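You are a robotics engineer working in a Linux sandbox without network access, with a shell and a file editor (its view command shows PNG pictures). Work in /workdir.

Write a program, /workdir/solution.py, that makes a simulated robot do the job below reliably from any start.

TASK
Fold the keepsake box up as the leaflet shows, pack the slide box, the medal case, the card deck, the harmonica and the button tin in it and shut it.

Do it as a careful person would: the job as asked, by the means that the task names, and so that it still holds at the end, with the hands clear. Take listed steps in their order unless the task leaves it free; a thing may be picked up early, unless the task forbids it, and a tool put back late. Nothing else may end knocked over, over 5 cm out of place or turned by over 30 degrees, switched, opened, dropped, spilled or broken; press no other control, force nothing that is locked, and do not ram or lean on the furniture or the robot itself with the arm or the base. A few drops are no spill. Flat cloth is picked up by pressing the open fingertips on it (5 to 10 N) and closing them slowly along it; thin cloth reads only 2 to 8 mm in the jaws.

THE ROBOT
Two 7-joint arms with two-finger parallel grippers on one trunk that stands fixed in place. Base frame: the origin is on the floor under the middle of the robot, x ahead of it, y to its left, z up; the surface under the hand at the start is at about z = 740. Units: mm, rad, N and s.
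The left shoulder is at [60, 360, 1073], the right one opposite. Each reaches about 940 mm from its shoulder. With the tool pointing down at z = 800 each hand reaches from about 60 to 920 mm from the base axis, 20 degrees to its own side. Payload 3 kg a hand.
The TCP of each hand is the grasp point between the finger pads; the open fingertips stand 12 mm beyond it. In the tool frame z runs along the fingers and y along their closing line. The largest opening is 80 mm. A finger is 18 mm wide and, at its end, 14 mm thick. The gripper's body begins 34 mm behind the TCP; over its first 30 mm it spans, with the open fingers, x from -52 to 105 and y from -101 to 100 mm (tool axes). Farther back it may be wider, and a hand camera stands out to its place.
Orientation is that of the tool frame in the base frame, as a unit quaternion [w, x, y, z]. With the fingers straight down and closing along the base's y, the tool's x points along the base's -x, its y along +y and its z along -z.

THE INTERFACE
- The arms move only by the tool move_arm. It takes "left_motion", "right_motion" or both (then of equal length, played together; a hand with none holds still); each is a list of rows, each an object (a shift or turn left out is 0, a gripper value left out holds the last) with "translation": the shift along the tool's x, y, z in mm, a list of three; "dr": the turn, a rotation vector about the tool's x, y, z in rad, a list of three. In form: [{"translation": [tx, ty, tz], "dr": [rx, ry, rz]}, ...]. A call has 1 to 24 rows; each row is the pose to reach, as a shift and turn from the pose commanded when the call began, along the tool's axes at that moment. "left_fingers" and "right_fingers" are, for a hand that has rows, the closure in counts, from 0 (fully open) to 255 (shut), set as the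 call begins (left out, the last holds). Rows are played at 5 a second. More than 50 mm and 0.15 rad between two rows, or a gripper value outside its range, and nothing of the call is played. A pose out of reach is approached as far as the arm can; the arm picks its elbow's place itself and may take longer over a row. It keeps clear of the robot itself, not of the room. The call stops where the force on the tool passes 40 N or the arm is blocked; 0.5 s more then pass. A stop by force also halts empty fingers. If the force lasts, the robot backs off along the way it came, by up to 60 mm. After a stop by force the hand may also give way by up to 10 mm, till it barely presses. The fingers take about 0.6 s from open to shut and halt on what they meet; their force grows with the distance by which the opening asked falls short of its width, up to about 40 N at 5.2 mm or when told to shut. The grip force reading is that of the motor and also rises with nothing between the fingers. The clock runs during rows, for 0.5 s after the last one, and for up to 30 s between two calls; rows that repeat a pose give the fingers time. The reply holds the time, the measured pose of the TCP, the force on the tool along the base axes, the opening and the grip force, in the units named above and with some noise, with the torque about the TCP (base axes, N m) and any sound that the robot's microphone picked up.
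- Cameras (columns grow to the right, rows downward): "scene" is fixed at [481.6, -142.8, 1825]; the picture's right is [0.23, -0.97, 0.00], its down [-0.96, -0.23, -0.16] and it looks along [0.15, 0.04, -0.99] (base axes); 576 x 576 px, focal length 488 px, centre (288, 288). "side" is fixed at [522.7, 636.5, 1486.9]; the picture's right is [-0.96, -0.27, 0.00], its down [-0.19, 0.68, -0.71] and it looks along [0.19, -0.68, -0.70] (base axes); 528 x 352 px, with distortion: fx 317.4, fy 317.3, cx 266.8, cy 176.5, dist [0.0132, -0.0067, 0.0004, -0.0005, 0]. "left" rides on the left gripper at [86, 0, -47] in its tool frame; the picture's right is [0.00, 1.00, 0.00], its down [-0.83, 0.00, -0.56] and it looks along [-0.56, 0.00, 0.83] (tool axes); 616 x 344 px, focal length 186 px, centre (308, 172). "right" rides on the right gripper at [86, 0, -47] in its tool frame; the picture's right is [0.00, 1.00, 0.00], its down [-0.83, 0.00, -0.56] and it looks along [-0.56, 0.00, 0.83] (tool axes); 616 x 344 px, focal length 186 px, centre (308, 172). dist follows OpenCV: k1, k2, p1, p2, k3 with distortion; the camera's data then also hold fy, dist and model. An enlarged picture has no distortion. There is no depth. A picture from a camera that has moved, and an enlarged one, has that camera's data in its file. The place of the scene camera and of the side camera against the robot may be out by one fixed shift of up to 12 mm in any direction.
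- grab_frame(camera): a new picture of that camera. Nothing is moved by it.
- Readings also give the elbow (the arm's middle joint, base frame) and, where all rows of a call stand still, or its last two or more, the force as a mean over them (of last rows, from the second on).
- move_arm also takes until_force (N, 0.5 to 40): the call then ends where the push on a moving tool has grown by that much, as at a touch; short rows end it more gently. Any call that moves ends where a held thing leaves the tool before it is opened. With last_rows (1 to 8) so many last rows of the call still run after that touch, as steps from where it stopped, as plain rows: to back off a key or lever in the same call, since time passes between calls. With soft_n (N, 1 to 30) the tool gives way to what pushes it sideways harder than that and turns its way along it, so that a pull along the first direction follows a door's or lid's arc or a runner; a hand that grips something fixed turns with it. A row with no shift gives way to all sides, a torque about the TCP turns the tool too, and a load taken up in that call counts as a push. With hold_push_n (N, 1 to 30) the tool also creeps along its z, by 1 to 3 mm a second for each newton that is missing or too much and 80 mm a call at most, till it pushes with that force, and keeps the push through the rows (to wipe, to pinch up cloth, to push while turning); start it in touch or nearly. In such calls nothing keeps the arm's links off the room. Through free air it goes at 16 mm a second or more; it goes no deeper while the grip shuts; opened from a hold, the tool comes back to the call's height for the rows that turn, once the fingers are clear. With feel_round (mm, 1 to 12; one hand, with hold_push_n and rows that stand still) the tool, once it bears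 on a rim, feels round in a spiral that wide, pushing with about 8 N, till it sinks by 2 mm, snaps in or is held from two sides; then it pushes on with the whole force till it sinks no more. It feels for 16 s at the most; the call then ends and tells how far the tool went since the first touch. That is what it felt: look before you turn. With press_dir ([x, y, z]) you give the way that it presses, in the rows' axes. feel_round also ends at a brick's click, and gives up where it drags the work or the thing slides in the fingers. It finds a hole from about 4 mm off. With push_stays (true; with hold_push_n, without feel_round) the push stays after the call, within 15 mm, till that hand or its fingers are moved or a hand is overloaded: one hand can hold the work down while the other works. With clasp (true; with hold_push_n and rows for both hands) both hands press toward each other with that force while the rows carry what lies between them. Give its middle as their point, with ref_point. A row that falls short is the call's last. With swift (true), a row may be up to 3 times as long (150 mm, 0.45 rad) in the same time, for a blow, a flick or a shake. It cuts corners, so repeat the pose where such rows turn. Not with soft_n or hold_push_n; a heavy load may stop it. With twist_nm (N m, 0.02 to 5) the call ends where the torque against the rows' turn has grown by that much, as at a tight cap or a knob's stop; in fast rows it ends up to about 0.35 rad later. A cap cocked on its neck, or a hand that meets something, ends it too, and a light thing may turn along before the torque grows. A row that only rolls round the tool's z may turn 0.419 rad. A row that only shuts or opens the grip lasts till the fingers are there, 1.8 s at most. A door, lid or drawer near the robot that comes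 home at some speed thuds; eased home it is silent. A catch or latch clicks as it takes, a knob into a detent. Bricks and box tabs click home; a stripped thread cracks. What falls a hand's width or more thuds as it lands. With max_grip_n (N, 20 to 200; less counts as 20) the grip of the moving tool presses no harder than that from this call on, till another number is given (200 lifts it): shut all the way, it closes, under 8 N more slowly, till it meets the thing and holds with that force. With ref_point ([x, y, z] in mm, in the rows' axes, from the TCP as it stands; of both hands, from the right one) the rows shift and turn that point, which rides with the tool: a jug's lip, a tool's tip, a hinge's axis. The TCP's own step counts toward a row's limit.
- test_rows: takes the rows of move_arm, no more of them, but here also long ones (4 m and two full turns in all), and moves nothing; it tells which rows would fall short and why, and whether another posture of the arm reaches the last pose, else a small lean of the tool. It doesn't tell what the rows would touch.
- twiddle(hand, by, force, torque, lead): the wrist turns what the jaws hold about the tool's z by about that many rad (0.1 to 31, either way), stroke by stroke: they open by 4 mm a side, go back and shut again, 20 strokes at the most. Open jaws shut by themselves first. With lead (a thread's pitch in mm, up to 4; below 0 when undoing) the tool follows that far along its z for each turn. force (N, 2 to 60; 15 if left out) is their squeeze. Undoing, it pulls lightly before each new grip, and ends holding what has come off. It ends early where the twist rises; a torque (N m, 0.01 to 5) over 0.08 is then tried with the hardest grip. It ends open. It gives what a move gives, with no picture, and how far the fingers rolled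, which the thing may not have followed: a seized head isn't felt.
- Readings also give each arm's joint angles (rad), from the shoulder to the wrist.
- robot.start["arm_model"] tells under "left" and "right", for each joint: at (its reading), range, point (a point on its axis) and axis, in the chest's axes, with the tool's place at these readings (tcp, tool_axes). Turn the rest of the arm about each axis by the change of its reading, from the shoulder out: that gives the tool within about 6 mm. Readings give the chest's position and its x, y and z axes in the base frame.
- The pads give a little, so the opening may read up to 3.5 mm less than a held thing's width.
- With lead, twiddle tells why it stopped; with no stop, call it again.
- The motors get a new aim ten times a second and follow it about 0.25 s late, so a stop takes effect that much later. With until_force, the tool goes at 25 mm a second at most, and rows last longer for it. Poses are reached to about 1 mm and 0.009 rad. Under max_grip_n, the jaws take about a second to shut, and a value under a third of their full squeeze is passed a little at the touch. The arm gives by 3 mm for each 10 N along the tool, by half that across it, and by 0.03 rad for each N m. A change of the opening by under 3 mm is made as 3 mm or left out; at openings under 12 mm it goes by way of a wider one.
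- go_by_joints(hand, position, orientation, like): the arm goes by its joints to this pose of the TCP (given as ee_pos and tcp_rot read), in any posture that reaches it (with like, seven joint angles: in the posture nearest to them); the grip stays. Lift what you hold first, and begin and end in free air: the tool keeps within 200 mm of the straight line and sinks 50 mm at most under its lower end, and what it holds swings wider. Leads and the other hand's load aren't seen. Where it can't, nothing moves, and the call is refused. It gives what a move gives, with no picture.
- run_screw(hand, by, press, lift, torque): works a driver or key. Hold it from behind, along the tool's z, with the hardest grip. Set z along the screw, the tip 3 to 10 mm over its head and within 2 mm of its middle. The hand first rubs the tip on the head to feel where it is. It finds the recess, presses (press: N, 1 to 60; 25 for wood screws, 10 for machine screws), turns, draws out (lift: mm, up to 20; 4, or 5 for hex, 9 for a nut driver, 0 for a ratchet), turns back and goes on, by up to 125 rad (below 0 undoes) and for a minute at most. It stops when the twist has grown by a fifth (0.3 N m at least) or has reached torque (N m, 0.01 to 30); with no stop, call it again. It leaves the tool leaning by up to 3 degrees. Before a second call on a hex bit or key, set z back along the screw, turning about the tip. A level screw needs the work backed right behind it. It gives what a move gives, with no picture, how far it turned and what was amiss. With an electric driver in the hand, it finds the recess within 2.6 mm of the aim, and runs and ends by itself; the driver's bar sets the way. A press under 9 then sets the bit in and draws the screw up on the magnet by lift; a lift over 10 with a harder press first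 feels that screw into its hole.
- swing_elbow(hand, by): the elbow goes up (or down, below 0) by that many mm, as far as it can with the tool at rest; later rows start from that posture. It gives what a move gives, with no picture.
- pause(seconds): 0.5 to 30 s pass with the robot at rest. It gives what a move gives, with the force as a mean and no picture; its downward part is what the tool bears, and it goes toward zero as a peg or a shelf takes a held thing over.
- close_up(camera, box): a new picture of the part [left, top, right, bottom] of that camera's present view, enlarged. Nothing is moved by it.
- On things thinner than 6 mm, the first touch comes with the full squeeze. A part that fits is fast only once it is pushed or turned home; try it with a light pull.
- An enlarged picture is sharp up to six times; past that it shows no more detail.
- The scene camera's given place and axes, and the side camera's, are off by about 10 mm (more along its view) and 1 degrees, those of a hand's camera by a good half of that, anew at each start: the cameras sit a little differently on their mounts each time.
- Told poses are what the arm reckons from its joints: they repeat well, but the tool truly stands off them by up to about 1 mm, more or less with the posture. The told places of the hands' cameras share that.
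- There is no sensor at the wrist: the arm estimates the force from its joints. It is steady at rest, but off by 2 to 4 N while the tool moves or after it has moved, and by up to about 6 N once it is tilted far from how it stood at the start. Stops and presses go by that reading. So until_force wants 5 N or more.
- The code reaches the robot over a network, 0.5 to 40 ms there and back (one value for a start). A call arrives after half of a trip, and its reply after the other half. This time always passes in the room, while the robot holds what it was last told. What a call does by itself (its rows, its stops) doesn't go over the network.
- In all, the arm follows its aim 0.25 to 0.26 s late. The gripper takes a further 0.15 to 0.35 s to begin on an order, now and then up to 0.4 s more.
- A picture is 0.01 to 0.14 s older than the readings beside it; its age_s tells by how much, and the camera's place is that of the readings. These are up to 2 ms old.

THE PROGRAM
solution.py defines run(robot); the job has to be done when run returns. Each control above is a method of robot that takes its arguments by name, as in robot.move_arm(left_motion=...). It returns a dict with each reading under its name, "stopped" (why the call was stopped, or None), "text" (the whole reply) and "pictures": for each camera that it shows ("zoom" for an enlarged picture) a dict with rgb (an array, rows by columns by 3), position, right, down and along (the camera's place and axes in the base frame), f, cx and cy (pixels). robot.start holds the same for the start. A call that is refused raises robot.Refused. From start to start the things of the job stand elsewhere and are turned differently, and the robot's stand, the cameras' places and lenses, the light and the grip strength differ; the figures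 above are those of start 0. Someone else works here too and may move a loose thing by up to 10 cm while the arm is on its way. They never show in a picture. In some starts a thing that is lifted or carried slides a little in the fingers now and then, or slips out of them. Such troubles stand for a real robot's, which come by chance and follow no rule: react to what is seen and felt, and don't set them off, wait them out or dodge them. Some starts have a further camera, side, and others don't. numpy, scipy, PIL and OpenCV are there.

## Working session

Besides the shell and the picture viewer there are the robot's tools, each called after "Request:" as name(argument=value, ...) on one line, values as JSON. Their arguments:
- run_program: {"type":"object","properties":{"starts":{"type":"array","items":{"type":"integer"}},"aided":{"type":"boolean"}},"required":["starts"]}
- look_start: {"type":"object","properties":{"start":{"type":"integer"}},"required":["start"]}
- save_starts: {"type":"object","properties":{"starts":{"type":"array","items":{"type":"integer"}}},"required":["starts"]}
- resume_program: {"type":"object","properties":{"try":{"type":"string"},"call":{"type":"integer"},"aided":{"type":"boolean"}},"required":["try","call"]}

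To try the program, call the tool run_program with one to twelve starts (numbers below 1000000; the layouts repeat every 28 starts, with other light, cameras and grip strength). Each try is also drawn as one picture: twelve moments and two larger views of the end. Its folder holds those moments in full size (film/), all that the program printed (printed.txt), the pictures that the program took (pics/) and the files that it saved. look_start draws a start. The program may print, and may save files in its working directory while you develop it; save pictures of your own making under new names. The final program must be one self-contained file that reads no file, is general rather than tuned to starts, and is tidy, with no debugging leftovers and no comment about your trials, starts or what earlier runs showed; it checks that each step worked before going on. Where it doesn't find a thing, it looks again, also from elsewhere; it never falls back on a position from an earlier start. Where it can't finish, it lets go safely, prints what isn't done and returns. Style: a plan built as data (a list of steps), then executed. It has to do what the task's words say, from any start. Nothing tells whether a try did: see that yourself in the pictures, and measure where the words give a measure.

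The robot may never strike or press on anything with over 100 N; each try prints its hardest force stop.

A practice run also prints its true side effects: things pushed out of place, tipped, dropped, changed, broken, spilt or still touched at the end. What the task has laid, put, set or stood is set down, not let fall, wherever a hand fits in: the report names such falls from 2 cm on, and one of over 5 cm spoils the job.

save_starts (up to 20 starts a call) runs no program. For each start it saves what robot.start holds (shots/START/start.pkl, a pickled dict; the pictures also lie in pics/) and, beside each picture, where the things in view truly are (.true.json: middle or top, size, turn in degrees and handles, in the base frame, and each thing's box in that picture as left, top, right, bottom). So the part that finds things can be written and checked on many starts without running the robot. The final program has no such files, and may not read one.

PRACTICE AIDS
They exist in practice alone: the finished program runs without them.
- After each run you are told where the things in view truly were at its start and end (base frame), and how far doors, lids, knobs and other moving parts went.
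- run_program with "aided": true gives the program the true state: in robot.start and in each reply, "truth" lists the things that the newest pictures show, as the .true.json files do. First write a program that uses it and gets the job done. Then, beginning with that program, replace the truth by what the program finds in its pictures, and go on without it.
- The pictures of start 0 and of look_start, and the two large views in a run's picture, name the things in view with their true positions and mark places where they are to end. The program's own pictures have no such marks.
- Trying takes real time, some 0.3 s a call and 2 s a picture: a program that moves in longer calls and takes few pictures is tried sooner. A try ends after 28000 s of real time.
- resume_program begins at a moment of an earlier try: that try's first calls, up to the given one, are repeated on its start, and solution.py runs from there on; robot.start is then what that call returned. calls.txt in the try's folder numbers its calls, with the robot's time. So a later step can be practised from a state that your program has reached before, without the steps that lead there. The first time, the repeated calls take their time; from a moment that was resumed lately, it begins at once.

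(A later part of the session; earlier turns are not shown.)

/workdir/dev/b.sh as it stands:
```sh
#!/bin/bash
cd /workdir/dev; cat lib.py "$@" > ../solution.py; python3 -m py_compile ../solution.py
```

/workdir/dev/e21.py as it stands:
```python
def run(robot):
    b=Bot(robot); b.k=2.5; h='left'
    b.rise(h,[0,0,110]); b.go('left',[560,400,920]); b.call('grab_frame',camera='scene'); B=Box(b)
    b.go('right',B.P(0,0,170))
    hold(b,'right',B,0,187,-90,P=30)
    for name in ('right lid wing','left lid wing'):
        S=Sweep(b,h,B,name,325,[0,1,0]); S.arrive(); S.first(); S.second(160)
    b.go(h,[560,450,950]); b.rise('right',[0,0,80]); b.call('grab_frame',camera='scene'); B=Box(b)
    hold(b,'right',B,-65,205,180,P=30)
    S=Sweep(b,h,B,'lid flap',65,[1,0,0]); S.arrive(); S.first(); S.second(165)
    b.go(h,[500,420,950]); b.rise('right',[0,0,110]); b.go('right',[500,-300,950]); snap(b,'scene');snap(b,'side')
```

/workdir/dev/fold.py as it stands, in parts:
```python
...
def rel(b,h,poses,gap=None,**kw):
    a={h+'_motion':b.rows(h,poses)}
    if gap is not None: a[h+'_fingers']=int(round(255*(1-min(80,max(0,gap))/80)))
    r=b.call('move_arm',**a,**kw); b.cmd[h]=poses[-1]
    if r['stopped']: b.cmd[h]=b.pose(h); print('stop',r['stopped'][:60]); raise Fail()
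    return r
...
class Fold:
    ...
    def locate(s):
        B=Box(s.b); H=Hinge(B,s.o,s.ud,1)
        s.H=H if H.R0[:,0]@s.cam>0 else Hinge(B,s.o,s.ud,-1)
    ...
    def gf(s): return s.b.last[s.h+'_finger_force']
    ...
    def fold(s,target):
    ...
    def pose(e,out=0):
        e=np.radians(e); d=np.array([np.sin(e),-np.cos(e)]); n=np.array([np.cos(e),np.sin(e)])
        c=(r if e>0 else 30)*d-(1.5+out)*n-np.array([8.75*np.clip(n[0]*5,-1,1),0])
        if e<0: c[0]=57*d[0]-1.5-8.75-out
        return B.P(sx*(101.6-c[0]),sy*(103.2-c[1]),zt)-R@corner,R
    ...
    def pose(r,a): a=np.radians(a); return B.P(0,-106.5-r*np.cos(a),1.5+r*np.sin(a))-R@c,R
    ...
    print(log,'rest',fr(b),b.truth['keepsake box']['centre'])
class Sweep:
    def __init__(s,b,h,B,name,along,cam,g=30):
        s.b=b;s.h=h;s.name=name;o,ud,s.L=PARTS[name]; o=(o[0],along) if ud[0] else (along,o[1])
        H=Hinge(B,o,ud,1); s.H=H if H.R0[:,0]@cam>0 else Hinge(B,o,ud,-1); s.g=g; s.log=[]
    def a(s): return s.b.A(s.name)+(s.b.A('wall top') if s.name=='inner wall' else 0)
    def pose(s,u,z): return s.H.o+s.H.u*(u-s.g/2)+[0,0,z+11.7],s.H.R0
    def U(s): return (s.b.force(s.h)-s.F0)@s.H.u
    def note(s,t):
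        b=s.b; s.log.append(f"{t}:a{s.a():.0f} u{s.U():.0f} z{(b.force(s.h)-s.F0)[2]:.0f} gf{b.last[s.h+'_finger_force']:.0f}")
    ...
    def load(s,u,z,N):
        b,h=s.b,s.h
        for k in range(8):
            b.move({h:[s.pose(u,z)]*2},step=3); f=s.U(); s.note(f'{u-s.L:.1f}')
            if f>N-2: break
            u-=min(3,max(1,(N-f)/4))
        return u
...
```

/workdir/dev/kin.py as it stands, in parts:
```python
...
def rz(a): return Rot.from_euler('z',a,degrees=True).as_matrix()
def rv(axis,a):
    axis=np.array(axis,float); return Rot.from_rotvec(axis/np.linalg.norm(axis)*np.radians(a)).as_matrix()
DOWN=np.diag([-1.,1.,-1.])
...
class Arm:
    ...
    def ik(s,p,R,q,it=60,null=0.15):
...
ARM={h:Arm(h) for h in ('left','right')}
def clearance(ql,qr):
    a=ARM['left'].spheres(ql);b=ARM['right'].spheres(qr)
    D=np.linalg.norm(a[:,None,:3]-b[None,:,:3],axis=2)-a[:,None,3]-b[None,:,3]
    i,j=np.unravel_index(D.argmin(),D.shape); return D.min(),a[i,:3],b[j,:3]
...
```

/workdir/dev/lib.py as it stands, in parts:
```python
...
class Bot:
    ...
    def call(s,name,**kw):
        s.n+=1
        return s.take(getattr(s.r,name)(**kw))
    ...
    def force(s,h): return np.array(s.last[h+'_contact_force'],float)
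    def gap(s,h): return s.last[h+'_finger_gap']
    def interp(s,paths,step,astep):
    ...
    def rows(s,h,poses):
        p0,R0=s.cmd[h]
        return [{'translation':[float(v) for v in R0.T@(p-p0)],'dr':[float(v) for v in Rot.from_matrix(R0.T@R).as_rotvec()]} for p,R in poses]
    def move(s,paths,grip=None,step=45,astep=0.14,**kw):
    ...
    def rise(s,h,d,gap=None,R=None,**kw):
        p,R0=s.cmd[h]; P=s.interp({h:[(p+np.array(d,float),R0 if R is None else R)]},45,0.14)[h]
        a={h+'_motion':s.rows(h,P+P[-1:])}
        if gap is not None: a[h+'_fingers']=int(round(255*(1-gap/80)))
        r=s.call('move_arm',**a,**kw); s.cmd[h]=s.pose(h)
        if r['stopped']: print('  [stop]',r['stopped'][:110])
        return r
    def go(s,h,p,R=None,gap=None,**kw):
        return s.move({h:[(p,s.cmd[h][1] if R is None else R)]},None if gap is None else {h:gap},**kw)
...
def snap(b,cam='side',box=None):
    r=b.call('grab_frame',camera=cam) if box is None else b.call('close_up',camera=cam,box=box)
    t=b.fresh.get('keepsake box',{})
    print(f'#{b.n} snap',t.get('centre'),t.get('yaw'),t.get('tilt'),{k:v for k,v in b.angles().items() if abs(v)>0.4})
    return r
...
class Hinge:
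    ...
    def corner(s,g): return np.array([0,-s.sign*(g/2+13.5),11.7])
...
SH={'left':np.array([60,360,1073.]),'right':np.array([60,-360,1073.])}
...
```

```bash
cd /workdir; sed -i 's/P=30/P=23/g' dev/e21.py; dev/b.sh fold.py e21.py; cat runs/063_start10/printed.txt | tail -8; python3 - <<'E'
import json,glob
for s in (10,):
    f=glob.glob(f'/workdir/shots/{s}/pics/*scene.true.json')[0]
    d=json.load(open(f))
    for t in (d if isinstance(d,list) else d.get('things',d)): print({k:v for k,v in t.items() if k not in('box','handles')})
E
```

```text
                                     ~~~~~~~~^^
  File "solution.py", line 363, in arrive
    b.move({h:[s.pose(s.L+8,90)]},{h:s.g}); b.call('grab_frame',camera=h)
    ~~~~~~^^^^^^^^^^^^^^^^^^^^^^^^^^^^^^^^
  File "solution.py", line 66, in move
    if s.strict: raise Fail()
                 ^^^^^^^^^^^^
<run_path>.Fail
{'name': 'keepsake box', 'centre': [622.0, -43.0, 741.0], 'size': [203.0, 213.0, 3.0], 'yaw': -4.0, 'tilt': 0, 'foot_top_z': [740.0, 743.0]}
{'name': 'slide box', 'centre': [656.0, 464.0, 750.0], 'size': [75.0, 54.0, 21.0], 'yaw': 52.0, 'tilt': 0, 'foot_top_z': [740.0, 761.0]}
{'name': 'keepsake box inside', 'top': [622.0, -42.0, 743.0], 'size': [176.0, 176.0], 'yaw': -4.0}
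{'name': 'medal case', 'centre': [811.0, 419.0, 750.0], 'size': [70.0, 44.0, 20.0], 'yaw': -10.0, 'tilt': 0, 'foot_top_z': [740.0, 760.0]}
{'name': 'card deck', 'centre': [537.0, -503.0, 749.0], 'size': [88.0, 56.0, 18.0], 'yaw': -175.0, 'tilt': 0, 'foot_top_z': [740.0, 758.0]}
{'name': 'harmonica', 'centre': [652.0, -360.0, 749.0], 'size': [100.0, 27.0, 19.0], 'yaw': 114.0, 'tilt': 0, 'foot_top_z': [740.0, 759.0]}
{'name': 'button tin', 'centre': [883.0, -291.0, 750.0], 'size': [50.0, 50.0, 20.0], 'yaw': -138.0, 'tilt': 0, 'foot_top_z': [740.0, 760.0]}
{'name': 'keepsake box inner wall', 'centre': [607.0, -232.0, 741.0], 'moves': 'turns', 'axis': [-1.0, 0.08, 0.0], 'pivot': [609.0, -207.0, 741.0], 'now': 0.0, 'shut_open': [90.0, 0.0]}
{'name': 'keepsake box left front ear', 'centre': [485.0, -166.0, 741.0], 'moves': 'turns', 'axis': [-1.0, 0.08, 0.0], 'pivot': [487.0, -137.0, 741.0], 'now': -0.0, 'shut_open': [90.0, 0.0]}
{'name': 'keepsake box wall top', 'centre': [610.0, -204.0, 741.0], 'moves': 'turns', 'axis': [-1.0, 0.08, 0.0], 'pivot': [610.0, -201.0, 741.0], 'now': -0.0, 'shut_open': [90.0, 0.0]}
{'name': 'keepsake box left back ear', 'centre': [505.0, 97.0, 741.0], 'moves': 'turns', 'axis': [1.0, -0.08, 0.0], 'pivot': [502.0, 69.0, 741.0], 'now': 0.0, 'shut_open': [90.0, 0.0]}
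{'name': 'keepsake box back wall', 'centre': [632.0, 88.0, 741.0], 'moves': 'turns', 'axis': [1.0, -0.08, 0.0], 'pivot': [630.0, 63.0, 741.0], 'now': -0.0, 'shut_open': [90.0, 0.0]}
{'name': 'keepsake box front wall', 'centre': [612.0, -175.0, 741.0], 'moves': 'turns', 'axis': [-1.0, 0.08, 0.0], 'pivot': [614.0, -150.0, 741.0], 'now': -0.0, 'shut_open': [90.0, 0.0]}
{'name': 'keepsake box left lid wing', 'centre': [524.0, 227.0, 741.0], 'moves': 'turns', 'axis': [0.08, 1.0, 0.0], 'pivot': [544.0, 222.0, 741.0], 'now': 0.0, 'shut_open': [90.0, 0.0]}
{'name': 'keepsake box lid', 'centre': [641.0, 215.0, 741.0], 'moves': 'turns', 'axis': [1.0, -0.08, 0.0], 'pivot': [634.0, 114.0, 741.0], 'now': 0.0, 'shut_open': [90.0, 0.0]}
{'name': 'keepsake box left side', 'centre': [495.0, -34.0, 741.0], 'moves': 'turns', 'axis': [0.08, 1.0, 0.0], 'pivot': [520.0, -36.0, 741.0], 'now': 0.0, 'shut_open': [90.0, 0.0]}
```

Request:
resume_program(try="061_start10", call=543, aided=true)

```text
start 10: the program crashed; ended at 824 s after 8 calls; force stops 1, the hardest at 40 N; side effects: keep box lid is still touched; picture: runs/064_start10/film.png
truly, at the start (base frame, mm): keepsake box middle [622.0, -43.0, 741.0], turned -4.0 degrees; slide box middle [656.0, 464.0, 750.0], turned 52.0 degrees; keepsake box inside top [622.0, -42.0, 743.0], turned -4.0 degrees; medal case middle [811.0, 419.0, 750.0], turned -10.0 degrees; card deck middle [537.0, -503.0, 749.0], turned -175.0 degrees; harmonica middle [652.0, -360.0, 749.0], turned 114.0 degrees; button tin middle [883.0, -291.0, 750.0], turned -138.0 degrees; keepsake box inner wall middle [607.0, -232.0, 741.0], turned to 0.0 degrees (shut 90.0, open 0.0); keepsake box left front ear middle [485.0, -166.0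, 741.0], turned to -0.0 degrees (shut 90.0, open 0.0); keepsake box wall top middle [610.0, -204.0, 741.0], turned to -0.0 degrees (shut 90.0, open 0.0); keepsake box left back ear middle [505.0, 97.0, 741.0], turned to 0.0 degrees (shut 90.0, open 0.0); keepsake box back wall middle [632.0, 88.0, 741.0], turned to -0.0 degrees (shut 90.0, open 0.0); keepsake box front wall middle [612.0, -175.0, 741.0], turned to -0.0 degrees (shut 90.0, open 0.0); keepsake box left lid wing middle [524.0, 227.0, 741.0], turned to 0.0 degrees (shut 90.0, open 0.0); keepsake box lid middle [641.0, 215.0, 741.0], turned to 0.0 degrees (shut 90.0, open 0.0); keepsake box left side middle [495.0, -34.0, 741.0], turned to 0.0 degrees (shut 90.0, open 0.0)
truly, at the end (base frame, mm): keepsake box middle [633.0, -8.0, 742.0], turned 0.0 degrees; slide box middle [656.0, 464.0, 750.0], turned 52.0 degrees; keepsake box inside top [633.0, -6.0, 743.0], turned 0.0 degrees; medal case middle [811.0, 419.0, 750.0], turned -10.0 degrees; card deck middle [537.0, -503.0, 749.0], turned -175.0 degrees; harmonica middle [652.0, -360.0, 749.0], turned 114.0 degrees; button tin middle [883.0, -291.0, 750.0], turned -138.0 degrees; keepsake box back wall middle [633.0, 125.0, 742.0], turned to -0.0 degrees (shut 90.0, open 0.0); keepsake box lid middle [634.0, 252.0, 741.0], turned to 0.0 degrees (shut 90.0, open 0.0); keepsake box right back ear middle [706.0, 97.0, 767.0], turned to 86.2 degrees (shut 90.0, open 0.0); keepsake box left back ear middle [560.0, 97.0, 767.0], turned to 88.4 degrees (shut 90.0, open 0.0); keepsake box right lid wing middle [751.0, 255.0, 742.0], turned to 0.1 degrees (shut 90.0, open 0.0); keepsake box left lid wing middle [516.0, 256.0, 742.0], turned to 0.1 degrees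 (shut 90.0, open 0.0); keepsake box lid flap middle [634.0, 374.0, 742.0], turned to 0.0 degrees (shut 90.0, open 0.0); keepsake box right side middle [735.0, -8.0, 767.0], turned to 89.2 degrees (shut 90.0, open 0.0); keepsake box left side middle [531.0, -7.0, 767.0], turned to 89.2 degrees (shut 90.0, open 0.0)
truly, parts that move: keepsake box inner wall turns from 90 (shut) to 0 (open) degrees: 0 at the start, 0 to 92.3 on the way, 92.3 at the end; keepsake box left front ear turns from 90 (shut) to 0 (open) degrees: -0 at the start, -0 to -0 on the way, -0 at the end; keepsake box wall top turns from 90 (shut) to 0 (open) degrees: -0 at the start, -0 to 86.9 on the way, 86.9 at the end; keepsake box left back ear turns from 90 (shut) to 0 (open) degrees: 0 at the start, 0 to 88.4 on the way, 88.4 at the end; keepsake box back wall turns from 90 (shut) to 0 (open) degrees: -0 at the start, -0 to -0 on the way, -0 at the end; keepsake box front wall turns from 90 (shut) to 0 (open) degrees: -0 at the start, -0 to 89.4 on the way, 89.4 at the end; keepsake box left lid wing turns from 90 (shut) to 0 (open) degrees: 0 at the start, 0 to 0.1 on the way, 0.1 at the end; keepsake box lid turns from 90 (shut) to 0 (open) degrees: 0 at the start, 0 to 0 on the way, 0 at the end
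  [stop] 8 stopped in row 6 (right hand): the force on the tool passed its limit at 40 N (the readings are from after the
Traceback (most recent call last):
  File "solution.py", line 404, in run
    S=Sweep(b,h,B,name,325,[0,1,0]); S.arrive(); S.first(); S.second(160)
                                     ~~~~~~~~^^
  File "solution.py", line 363, in arrive
    b.move({h:[s.pose(s.L+8,90)]},{h:s.g}); b.call('grab_frame',camera=h)
    ~~~~~~^^^^^^^^^^^^^^^^^^^^^^^^^^^^^^^^
  File "solution.py", line 66, in move
    if s.strict: raise Fail()
                 ^^^^^^^^^^^^
<run_path>.Fail
```

```bash
cd /workdir; tail -12 runs/064_start10/calls.txt | cut -c1-600; ls runs/064_start10 runs/064_start10/film
```

```text
540 805.6 s move_arm
541 809.1 s pause
542 810.2 s move_arm
543 810.2 s grab_frame
544 811.6 s move_arm
545 813.7 s move_arm
546 813.7 s grab_frame
547 815.6 s move_arm
548 818.6 s move_arm
549 819.9 s move_arm
550 822.0 s move_arm
551 824.0 s move_arm
runs/064_start10:
calls.txt
film
film.png
pics
printed.txt
solution.py

runs/064_start10/film:
00_810s.png
01_810s.png
02_810s.png
03_814s.png
04_814s.png
05_814s.png
06_814s.png
07_814s.png
08_814s.png
09_824s.png
10_824s.png
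11_824s.png
```

View /workdir/runs/064_start10/film.png

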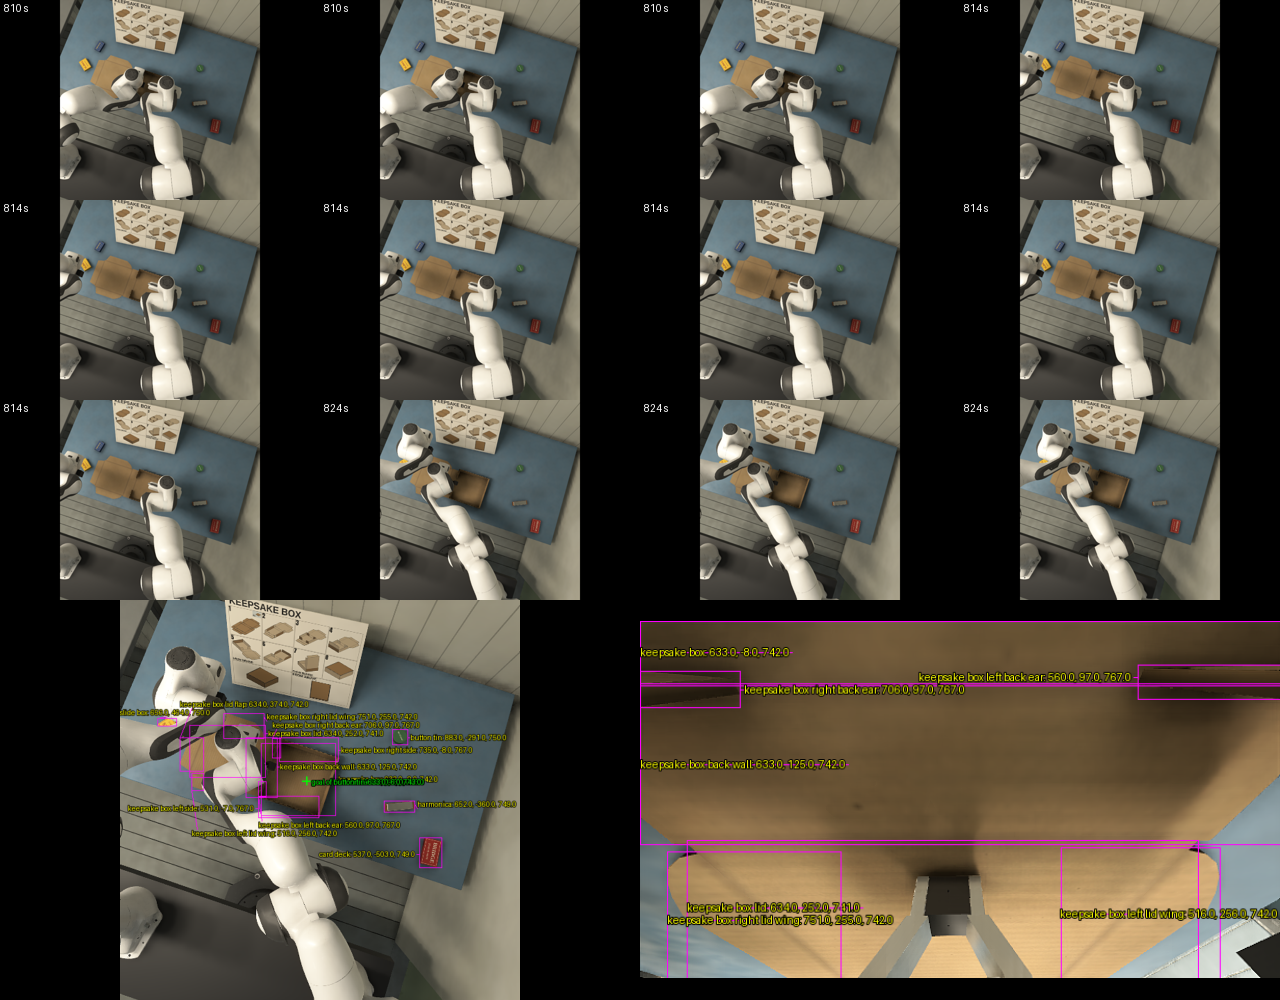

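```bash
cd /workdir; cat runs/062_start10/printed.txt | cut -c1-700; cat dev/e20.py; cat runs/051_start10/printed.txt | cut -c1-700
```

```text
lid flap s:a0 g73.2/7 u2 z21 |t:a4 g72.9/7 u5 z21 |s:a4 g72.1/17 u5 z21 |8:a14 g71.3/14 u6 z22 |11:a19 g71.0/13 u6 z25 |14:a24 g70.2/12 u9 z25
  rest 7.8 [634.0, -19.0, 742.0]
solution.py:146: RuntimeWarning: invalid value encountered in sqrt
  w=np.sqrt(q@q-17.5**2); h=np.degrees(np.arctan2(q[1],q[0])-np.arctan2(17.5,w))
lid flap s:a11 g72.4/9 u3 z16 |7:a21 g71.6/7 u2 z17 |12:a30 g69.9/11 u4 z19 |16:a38 g68.3/6 u3 z21 |20:a47 g65.9/9 u-1 z23 |23:a21 g57.5/0 u1 z23 |26:a21 g51.0/0 u-1 z22 |28:a21 g44.6/0 u-3 z21 |30:a21 g38.1/0 u-4 z20 |D43.3 |c:a21 g32.4/0 u-5 z17 |c:a21 g26.2/0 u-3 z16 |c:a21 g21.6/0 u-5 z14 |c:a21 g14.9/0 u-4 z16 |c:a21 g8.9/0 u-4 z13 |c:a21 g3.0/0 u-4 z13 |w:a21 g3.0/0 u-4 z13 |o:a21 g9.7/0 u3 z14 |o:a21 g24.3/0 u2 z5
  rest 21.2 [634.0, -20.0, 742.0]
lid flap s:a24 g70.7/6 u3 z15 |7:a36 g68.3/8 u2 z17 |12:a46 g65.6/7 u2 z19 |16:a22 g57.0/0 u2 z20 |20:a22 g49.1/0 u-1 z19 |23:a22 g42.1/0 u-3 z20 |26:a22 g34.3/0 u-6 z20 |28:a22 g27.0/0 u-4 z20 |30:a22 g20.0/0 u-5 z19 |D44.1 |c:a22 g14.3/0 u-5 z17 |c:a22 g9.2/0 u-3 z16 |c:a22 g3.0/0 u-5 z16 |w:a22 g2.7/0 u-5 z16 |o:a22 g8.9/0 u-1 z13 |o:a22 g23.0/0 u3 z5
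  rest 21.5 [634.0, -25.0, 742.0]
lid flap s:a24 g72.1/9 u2 z17 |7:a36 g69.4/8 u4 z16 |12:a27 g61.6/0 u4 z18 |16:a34 g59.9/12 u3 z22 |20:a22 g51.0/0 u3 z21 |23:a22 g42.4/0 u-0 z20 |26:a22 g34.3/0 u-3 z20 |28:a22 g27.3/0 u-4 z19 |30:a22 g19.2/0 u-4 z19 |D45.6 |c:a22 g14.3/0 u-4 z19 |c:a22 g9.5/0 u-3 z16 |c:a22 g3.8/0 u-5 z15 |w:a22 g3.8/0 u-6 z15 |o:a22 g10.8/0 u-0 z15 |o:a22 g24.8/0 u2 z6
  rest 21.7 [634.0, -34.0, 742.0]
right lid wing s:a0 g70.5/3 u-0 z17 |t:a6 g70.2/2 u6 z18 |s:a6 g69.1/16 u6 z18 |8:a14 g68.3/14 u6 z20 |11:a0 g62.1/0 u-2 z23
  rest 0.1 [631.0, -34.0, 742.0]
right lid wing s:a0 g74.0/6 u-3 z17 |t:a6 g73.4/6 u6 z18 |s:a6 g72.4/16 u5 z18 |8:a15 g71.6/14 u5 z19 |11:a21 g71.0/13 u9 z22 |14:a4 g60.8/0 u-5 z23
  rest 4.0 [630.0, -35.0, 742.0]
stop stopped in row 2 (left hand): the force on the tool passed i
right lid wing s:a8 g71.0/7 u4 z13 |7:a18 g69.9/11 u3 z12 |12:a25 g69.1/9 u2 z15 |STOP:a8 g58.9/0 u2 z2
  rest 8.1 [624.0, -36.0, 742.0]
right lid wing s:a11 g72.4/10 u1 z15 |7:a22 g71.3/6 u4 z13 |12:a31 g69.9/11 u2 z15 |16:a11 g61.3/0 u2 z19 |20:a11 g54.8/0 u-4 z20 |23:a11 g48.6/0 u-3 z19 |26:a11 g42.1/0 u-5 z19 |28:a11 g35.9/0 u-6 z20 |30:a11 g29.7/0 u-4 z20 |D42.8 |c:a11 g23.8/0 u-4 z18 |c:a11 g17.8/0 u-4 z18 |c:a11 g11.9/0 u-4 z17 |c:a11 g7.3/0 u-4 z16 |w:a11 g7.3/0 u-4 z16 |o:a11 g13.2/0 u1 z13 |o:a11 g27.8/0 u1 z3
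  rest 11.3 [624.0, -38.0, 742.0]
left lid wing s:a0 g74.2/8 u5 z21 |t:a4 g74.0/7 u7 z22 |s:a4 g73.7/18 u8 z23 |8:a13 g73.2/17 u9 z24 |11:a18 g72.6/16 u9 z24 |14:a24 g71.8/13 u7 z25
  rest 7.9 [624.0, -37.0, 742.0]
left lid wing s:a10 g72.6/10 u6 z18 |7:a20 g71.8/7 u4 z15 |12:a28 g68.3/6 u4 z16 |16:a36 g66.7/11 u3 z18 |20:a15 g57.0/0 u4 z22 |23:a15 g50.8/0 u-1 z19 |26:a15 g44.6/0 u-3 z18 |28:a15 g38.6/0 u-4 z18 |30:a15 g32.1/0 u-4 z18 |D43.0 |c:a15 g26.2/0 u-6 z15 |c:a15 g19.2/0 u-6 z16 |c:a15 g13.2/0 u-4 z16 |c:a15 g8.1/0 u-5 z15 |w:a15 g7.8/0 u-4 z15 |o:a15 g13.8/0 u-1 z17 |o:a15 g28.4/0 u1 z5
  rest 15.3 [622.0, -38.0, 742.0]
left lid wing s:a18 g72.6/9 u5 z16 |7:a15 g67.8/4 u3 z15 |12:a24 g66.7/10 u3 z19 |16:a31 g63.7/12 u5 z22 |20:a38 g60.5/12 u7 z23 |23:a42 g57.5/9 u4 z22 |26:a18 g47.5/0 u2 z19 |28:a18 g40.2/0 u-2 z17 |30:a18 g33.8/0 u-3 z17 |D44.1 |c:a18 g26.7/0 u-5 z14 |c:a18 g20.8/0 u-4 z15 |c:a18 g14.0/0 u-4 z14 |c:a18 g7.3/0 u-4 z15 |w:a18 g7.3/0 u-4 z15 |o:a18 g14.3/0 u0 z14 |o:a18 g28.6/0 u1 z4
  rest 18.5 [625.0, -39.0, 742.0]
left lid wing s:a21 g72.6/9 u5 z16 |7:a31 g66.2/1 u4 z16 |12:a40 g64.0/9 u3 z18 |16:a37 g56.2/0 u6 z20 |20:a44 g54.3/12 u4 z25 |23:a20 g44.6/0 u2 z20 |26:a20 g36.2/0 u-2 z18 |28:a20 g29.2/0 u-3 z18 |30:a20 g22.1/0 u-5 z18 |D44.8 |c:a20 g17.3/0 u-5 z16 |c:a20 g12.2/0 u-4 z16 |c:a20 g7.8/0 u-4 z16 |w:a20 g7.8/0 u-3 z16 |o:a20 g13.8/0 u2 z15 |o:a20 g28.4/0 u2 z5
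  rest 19.6 [630.0, -41.0, 742.0]
#252 snap [630.0, -41.0, 742.0] 0.0 0 {'lid flap': 21.5, 'wall top': 86.6, 'front wall': 89.4, 'inner wall': 92.6, 'left lid wing': 19.6, 'left side': 89.2, 'right lid wing': 11.3, 'right side': 89.2, 'left back ear': 87.7}
#253 snap [630.0, -41.0, 742.0] 0.0 0 {'lid flap': 21.5, 'wall top': 86.6, 'front wall': 89.4, 'inner wall': 92.6, 'left lid wing': 19.6, 'left side': 89.2, 'right lid wing': 11.3, 'right side': 89.2}
def run(robot):
    b=Bot(robot); b.k=2.5; h='left'
    b.go('right',[550,-330,950]); b.rise(h,[0,0,110]); b.call('grab_frame',camera='scene')
    for name,cam,am in (('lid flap',[-1,0,0],165),('right lid wing',[0,1,0],160),('left lid wing',[0,1,0],160)):
      F=Fold(b,h,name,cam)
      b.move({h:[F.H.pose(45,80,0,110)]},{h:80}); b.call('grab_frame',camera=h);F.locate()
      for k in range(4):
        b.move({h:[F.H.pose(45,80,0,70)]},{h:80})
        if F.a()<3: F.lift()
        elif F.a()<60: F.lift2(am)
      b.rise(h,[0,0,60],gap=80)
    b.go(h,[500,420,950]); snap(b,'scene');snap(b,'side')
inner wall s:a26 g68.0/1 u0 z16 |7:a37 g63.2/1 u0 z18 |12:a48 g58.6/1 u-1 z16 |16:a57 g53.7/0 u-1 z18 |20:a68 g49.1/1 u-4 z18 |23:a78 g44.6/1 u-2 z21 |26:a88 g39.7/0 u-3 z21 |28:a96 g35.9/0 u-4 z21 |30:a104 g31.9/0 u-3 z23 |c:a111 g27.3/1 u-4 z21 |c:a118 g22.4/0 u-3 z22 |c:a126 g19.7/5 u-6 z20 |c:a138 g16.2/4 u-4 z23
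  rest 75.39999999999999 [635.0, -2.0, 742.0]
0/4+72
['6.5:0/2+65 F1,-2', '8.5:0/2+65 F0,-1', '13:1/2+66 F0,-2', '22:4/4+81 F0,-2', '35:3/6+94 F-0,-1', '50:3/7+102 F-0,-0', '62:3/7+102 F0,0', '74:1/3+72 F1,-1', '84:1/3+72 F2,-1'] rest -0/1+54 [635.0, -9.0, 741.0]
CALL 43
(50, 45) -0/1+57 [ 2  0 -1] g52.4/0 [-9.0, 741.0] s89,87 e84,82 []
(70, 46) -0/1+57 [ 1  0 -2] g52.4/0 [-9.0, 741.0] s89,87 e84,82 []
(86, 48) -0/1+57 [1 3 0] g52.4/0 [-9.0, 741.0] s89,87 e84,82 []
(88, 62) -0/1+57 [-1  2  0] g52.4/0 [-9.0, 741.0] s89,87 e84,82 []
(89, 76) -0/1+57 [-1  1  0] g34.6/0 [-9.0, 741.0] s89,87 e84,82 []
(89, 90) -0/1+58 [-1  1  0] g37.5/0 [-9.0, 741.0] s89,87 e84,82 []
(89, 105) -0/1+58 [0 1 0] g34.6/0 [-9.0, 741.0] s89,87 e84,82 []
(89, 120) -0/1+58 [ 1  1 -1] g31.6/0 [-9.0, 741.0] s89,87 e84,82 []
(90, 135) -0/1+58 [1 0 0] g28.6/0 [-9.0, 741.0] s89,87 e84,82 []
(90, 150) -0/1+58 [0 0 0] g24.6/0 [-9.0, 741.0] s89,87 e84,82 []
(90, 162) -0/1+58 [ 1  0 -1] g19.4/0 [-9.0, 741.0] s89,87 e84,82 []
(90, 172) -0/1+58 [ 1  1 -1] g14.6/0 [-9.0, 741.0] s89,87 e84,82 []
(90, 180) -0/1+58 [ 1  1 -1] g8.9/0 [-9.0, 741.0] s89,87 e84,82 []
-0/1+58 0.0 nts allow a turn about the tool's z of: [0.873, -4.538]
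chest position: [-0.6, -0.1, 1072.9]
chest axes: [[1.0, 0.0, 0.0006], [0.0, 1.0, 0.0], [-0.0006, 0.0, 1.0]]
stops so far: 4, the hardest at 45 N
#63 snap [636.0, -9.0, 741.0] 0.0 0 {'wall top': 0.9, 'left front ear': 84.2, 'right front ear': 82.2, 'inner wall': 58.0, 'left back ear': 88.4, 'right back ear': 86.2, 'left side': 88.9}
```

```bash
cd /workdir; cat dev/kin.py; python3 -c "import mujoco; print(mujoco.__version__)"; pip list 2>/dev/null | head -50
```

```text
import numpy as np,pickle
from scipy.spatial.transform import Rotation as Rot
np.set_printoptions(precision=2,suppress=True,linewidth=160)
def rz(a): return Rot.from_euler('z',a,degrees=True).as_matrix()
def rv(axis,a):
    axis=np.array(axis,float); return Rot.from_rotvec(axis/np.linalg.norm(axis)*np.radians(a)).as_matrix()
DOWN=np.diag([-1.,1.,-1.])
M=pickle.load(open('/workdir/shots/0/start.pkl','rb'))['arm_model']
def rod(a,t):
    K=np.array([[0,-a[2],a[1]],[a[2],0,-a[0]],[-a[1],a[0],0]]); return np.eye(3)+np.sin(t)*K+(1-np.cos(t))*K@K
class Arm:
    def __init__(s,h):
        m=M[h]; s.q0=np.array(m['at']); s.lim=np.array(m['range']); s.pt=np.array(m['point'])+[0,0,1073]; s.ax=np.array(m['axis']); s.ax/=np.linalg.norm(s.ax,axis=1)[:,None]
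        s.tcp=np.array(m['tcp'])+[0,0,1073]; s.T=np.array(m['tool_axes']).T; s.h=h
    def fk(s,q):
        R=np.eye(3);t=np.zeros(3);P=[];A=[]
        for i in range(7):
            P.append(R@s.pt[i]+t);A.append(R@s.ax[i])
            Ri=rod(s.ax[i],q[i]-s.q0[i]); t=t+R@(s.pt[i]-Ri@s.pt[i]); R=R@Ri
        return R@s.tcp+t,R@s.T,np.array(P),np.array(A)
    def ik(s,p,R,q,it=60,null=0.15):
        q=np.array(q,float); mid=s.lim.mean(1); half=(s.lim[:,1]-s.lim[:,0])/2
        for k in range(it):
            t,T,P,A=s.fk(q)
            e=np.r_[(p-t)/300,Rot.from_matrix(R@T.T).as_rotvec()]
            J=np.vstack([np.cross(A,t-P).T/300,A.T])
            Ji=J.T@np.linalg.inv(J@J.T+1e-3*np.eye(6))
            g=-((q-mid)/half)**5*(null if k<it-12 else 0)*3
            dq=Ji@e+(np.eye(7)-Ji@J)@g
            dq*=min(1,0.4/max(abs(dq).max(),1e-9))
            q=np.clip(q+dq,s.lim[:,0],s.lim[:,1])
        t,T,P,A=s.fk(q)
        err=np.linalg.norm(p-t)+300*Rot.from_matrix(R@T.T).magnitude()
        return q,err,np.minimum(q-s.lim[:,0],s.lim[:,1]-q)
    def spheres(s,q):
        t,T,P,A=s.fk(q); S=[]
        def cap(a,b,r):
            for u in np.linspace(0,1,max(2,int(np.linalg.norm(b-a)/30))): S.append(np.r_[a+(b-a)*u,r])
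        cap(P[1],P[2],65);cap(P[3]-A[3]*50,P[3]+A[3]*50,65)
        e=P[4]-A[4]*np.sign(A[4]@(P[4]-P[3]))*384
        cap(e,P[4],62); cap(P[5]-A[5]*70,P[5]+A[5]*70,55)
        cap(t-T[:,2]*260,t-T[:,2]*130,52)
        for z in (-55,-75): cap(t+T@[0,-75,z],t+T@[0,75,z],30)
        cap(t+T@[90,0,-50],t+T@[20,0,-95],20);cap(t+T@[-38,0,-55],t+T@[-38,0,-85],18)
        return np.array(S)
ARM={h:Arm(h) for h in ('left','right')}
def clearance(ql,qr):
    a=ARM['left'].spheres(ql);b=ARM['right'].spheres(qr)
    D=np.linalg.norm(a[:,None,:3]-b[None,:,:3],axis=2)-a[:,None,3]-b[None,:,3]
    i,j=np.unravel_index(D.argmin(),D.shape); return D.min(),a[i,:3],b[j,:3]
if __name__=='__main__':
    for h,q,p in (('left',[0.634, 0.73, 0.12, 1.51, -0.103, 0.906, 0.979],[591.4, -115.5, 875.8]),('right',[-0.159, 1.326, 0.935, 0.766, -0.929, 1.346, 0.248],[839.1, -197.5, 856.7])):
        print(ARM[h].fk(q)[0],p)
    print(clearance([0.634, 0.73, 0.12, 1.51, -0.103, 0.906, 0.979],[-0.159, 1.326, 0.935, 0.766, -0.929, 1.346, 0.248]))
    A=ARM['right']
    # min joint margin (deg) for right arm, tilt about y (outward +) and tilt about x (lean to the right +)
    for y in (-250,-100,50):
      for x in (470,620,780):
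        print('pos',x,y)
        for tx in (0,25,45):
            row=[]
            for ty in (-60,-45,-30,-15,0,15,30,45,60):
                R=rv([1,0,0],tx)@rv([0,1,0],-ty)@DOWN
                q,e,m=A.ik(np.array([x,y,760.]),R,A.q0)
                row.append('  x ' if e>3 else f'{np.degrees(m[:6].min()):3.0f}{"abcdefg"[m[:6].argmin()]}')
            print('  lean',tx,' '.join(row))
3.10.0
```

```bash
cd /workdir; cat > tmp/k1.py <<'E'
import sys; sys.path.insert(0,'dev')
from kin import *
def sol(h,tip,R):
    A=ARM[h]; best=None
    for q7 in (0,):
        q=A.q0.copy(); 
        q,e,m=A.ik(np.array(tip)-12*R[:,2],R,q,it=80)
    return q,e,np.degrees(m).min()
def test(c,hh,hxy,hlean,hcam,ph,pxs,py,plean,pcam):
    R=rv([1,0,0],hlean)@rz(hcam-180)@DOWN
    qh,eh,mh=sol(hh,[c[0]+hxy[0],c[1]+hxy[1],743],R); out=[]
    for px,pz in pxs:
        Rp=rv([1,0,0],plean)@rz(pcam-180)@DOWN
        qp,ep,mp=sol(ph,[c[0]+px,c[1]+py,740+pz],Rp)
        cl,a,b=clearance(*( (qh,qp) if hh=='left' else (qp,qh)))
        out.append(f'{cl:4.0f}{"!" if ep>3 else " "}m{mp:.0f}')
    return f'h{"!" if eh>3 else ""}m{mh:.0f} '+' '.join(out)
for c in ((620,-100),(660,-150)):
  print('wings',c)
  for hx,hy,hl,hc in ((-50,280,45,90),(-50,280,33,-90),(-50,250,45,90),(0,250,45,90),(-50,250,33,-90)):
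    for pl in (0,-15):
      print((hx,hy,hl,hc,pl),'far',test(c,'right',(hx,hy),hl,hc,'left',((100,0),(85,25),(45,15)),325,pl,90),'| near',test(c,'right',(-hx,hy),hl,hc,'left',((-100,0),(-85,25),(-45,15)),325,pl,90))
E
python3 tmp/k1.py
```

```text
wings (620, -100)
(-50, 280, 45, 90, 0) far hm44   11 m50    2 m55  -17 m59 | near hm31   33 m36   15 m37  -17 m45
(-50, 280, 45, 90, -15) far hm44   43 m49   26 m54    3 m57 | near hm31   43 m35   26 m36    3 m44
(-50, 280, 33, -90, 0) far hm43   22 m50   28 m55   -5 m59 | near hm30   22 m36   17 m37    5 m45
(-50, 280, 33, -90, -15) far hm43   39 m49   42 m54   22 m57 | near hm30   39 m35   37 m36   20 m44
(-50, 250, 45, 90, 0) far hm46   29 m50   21 m55    9 m59 | near hm35   46 m36   32 m37    9 m45
(-50, 250, 45, 90, -15) far hm46   61 m49   46 m54   31 m57 | near hm35   61 m35   46 m36   31 m44
(0, 250, 45, 90, 0) far hm41   15 m50    6 m55    6 m59 | near hm41   15 m36    6 m37    6 m45
(0, 250, 45, 90, -15) far hm41   36 m49   26 m54   23 m57 | near hm41   36 m35   26 m36   23 m44
(-50, 250, 33, -90, 0) far hm46   45 m50   33 m55    7 m59 | near hm34   46 m36   42 m37   32 m45
(-50, 250, 33, -90, -15) far hm46   69 m49   66 m54   38 m57 | near hm34   61 m35   55 m36   41 m44
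wings (660, -150)
(-50, 280, 45, 90, 0) far hm44   12 m42    3 m47  -17 m52 | near hm30   33 m47   15 m48  -17 m57
(-50, 280, 45, 90, -15) far hm44   43 m42   26 m47    3 m51 | near hm30   43 m44   26 m45    3 m54
(-50, 280, 33, -90, 0) far hm44   22 m42   22 m47   -9 m52 | near hm29   19 m47   13 m48    5 m57
(-50, 280, 33, -90, -15) far hm44   39 m42   42 m47   22 m51 | near hm29   39 m44   42 m45   22 m54
(-50, 250, 45, 90, 0) far hm46   31 m42   24 m47    9 m52 | near hm33   46 m47   32 m48    9 m57
(-50, 250, 45, 90, -15) far hm46   61 m42   46 m47   31 m51 | near hm33   61 m44   46 m45   31 m54
(0, 250, 45, 90, 0) far hm41   15 m42    6 m47    6 m52 | near hm41   15 m47    6 m48    6 m57
(0, 250, 45, 90, -15) far hm41   36 m42   26 m47   23 m51 | near hm41   36 m44   26 m45   23 m54
(-50, 250, 33, -90, 0) far hm46   41 m42   30 m47    6 m52 | near hm33   43 m47   39 m48   32 m57
(-50, 250, 33, -90, -15) far hm46   69 m42   62 m47   38 m51 | near hm33   69 m44   66 m45   51 m54
```

```bash
cd /workdir
python3 - <<'E'
s=open('/workdir/dev/fold.py').read()
s=s[:s.index('class Sweep')]
s+='''def E2(a): a=np.radians(a); return np.array([np.cos(a),np.sin(a)])
class Climb(Fold):
    def put(s,t,gp,gap=None,n=None,hold=0,dq=0):
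        b,h,H=s.b,s.h,s.H; n=n or max(2,int(abs(t-s.t)/1.5+1)); rows=[]
        for x in np.arange(1,n+1)/n:
            R=H.R(s.t+(t-s.t)*x); rows.append((s.q+dq*x-R@H.corner(s.gp+(gp-s.gp)*x),R))
        s.t,s.gp,s.q=t,gp,s.q+dq
        rel(b,h,rows+rows[-1:]*hold,gap)
        if gap is not None: s.g=gap
        f=s.F(); s.log.append(f"{t:.0f}:a{s.a():.0f} g{b.gap(h):.1f}/{s.gf():.0f} {f@H.u:.0f},{f@H.ax:.0f},{f[2]:.0f}")
    def F(s): return s.b.force(s.h)-s.F0
    def trim(s,P,U,lim=2.5):
        e=s.F()-U*s.H.u-[0,0,P]; d=e*[0.13,0.13,0.3]
        sh=SH[s.h]-s.q; sh[2]=0; d=d-0.22*d[2]*sh/np.linalg.norm(sh)
        return d*min(1,lim/np.linalg.norm(d))
    def land(s,D,g,t=-1.6):
        b,h,H=s.b,s.h,s.H
        b.move({h:[H.pose(D,g,t,20),H.pose(D,g,t,8)]},{h:g}); s.F0=b.force(h)
        s.t,s.gp,s.g=t,g,g; s.q=H.o-H.u*D+[0,0,8]; s.log=[]
        s.put(t,g,dq=np.array([0,0,-5.5]))
        for k in range(5):
            if s.F()[2]>3.5: break
            s.put(t,g,dq=np.array([0,0,-1.5]))
    def climb(s,tmax=30,P=31,U=7):
        b,h,H,L=s.b,s.h,s.H,s.L; a0=s.a(); flat=a0<2.5; k=b.k*0.85
        e=L*E2(a0)[0]+1.5*E2(a0)[1]; D=min(93.5-e-5,50); g0=D+e-13.5
        try:
            s.land(D,min(80,g0+5)); s.log=s.log[-1:]
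            s.put(s.t,g0,gap=g0-1.5,n=2,hold=2)
            for i in range(4):
                if s.F()[2]>P-3: break
                s.put(s.t,b.gap(h),dq=s.trim(P,3,4))
            if s.gf()<5: s.put(s.t,b.gap(h),gap=s.g-3,hold=1,dq=s.trim(P,3))
            s.put(2,b.gap(h),dq=s.trim(P,U))
            D=b.gap(h)+13.5-e; c=np.clip(L*E2(a0)[1]-3,-1,16)
            w=lambda t:D*E2(t)[0]+np.sqrt(max(L*L-(c+1.5+D*E2(t)[1])**2,0))
            lo=lambda t:np.interp(t,[6,14,22],[11,7,3.5] if flat else [7,5,3.5])
            miss=0
            for i in range(30):
                if s.gf()<lo(s.t)+2:
                    n0=s.gf(); s.put(s.t,b.gap(h)-0.5,gap=s.g-3,hold=1,dq=s.trim(P,U))
                    miss=miss+1 if s.gf()<max(2,n0+1) else 0
                    if miss>1: break
                    continue
                if s.t>=tmax: break
                dw=(s.gf()-lo(s.t+2))/k; t=s.t+1
                while t<min(tmax,s.t+4) and w(s.t)-w(t+0.5)<dw: t+=0.5
                s.put(t,b.gap(h)-(w(s.t)-w(t)),dq=s.trim(P,U))
            b.call('pause',seconds=4)
            s.put(s.t,b.gap(h),gap=b.gap(h)+4,n=3,dq=s.trim(P-8,0))
        except Fail: s.log.append('STOP')
        print(s.name,' |'.join(s.log))
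        b.cmd[h]=b.pose(h); b.rise(h,[0,0,10]); b.rise(h,[0,0,25],gap=80); s.locate(); print('  rest',s.a(),b.truth['keepsake box']['centre'])
'''
open('/workdir/dev/fold.py','w').write(s)
E
cat > dev/e22.py <<'E'
def run(robot):
    b=Bot(robot); b.k=2.5; h='left'
    b.go('right',[550,-330,950]); b.rise(h,[0,0,110]); b.call('grab_frame',camera='scene')
    for name,cam,am in (('lid flap',[-1,0,0],165),('right lid wing',[0,1,0],160),('left lid wing',[0,1,0],160)):
      F=Climb(b,h,name,cam)
      b.move({h:[F.H.pose(45,80,0,110)]},{h:80}); b.call('grab_frame',camera=h);F.locate()
      for k in range(3):
        b.move({h:[F.H.pose(45,80,0,70)]},{h:80})
        if F.a()<27: F.climb()
      b.rise(h,[0,0,60],gap=80)
    b.go(h,[500,420,950]); snap(b,'scene')
E
dev/b.sh fold.py e22.py
```

```text
(no output)
```

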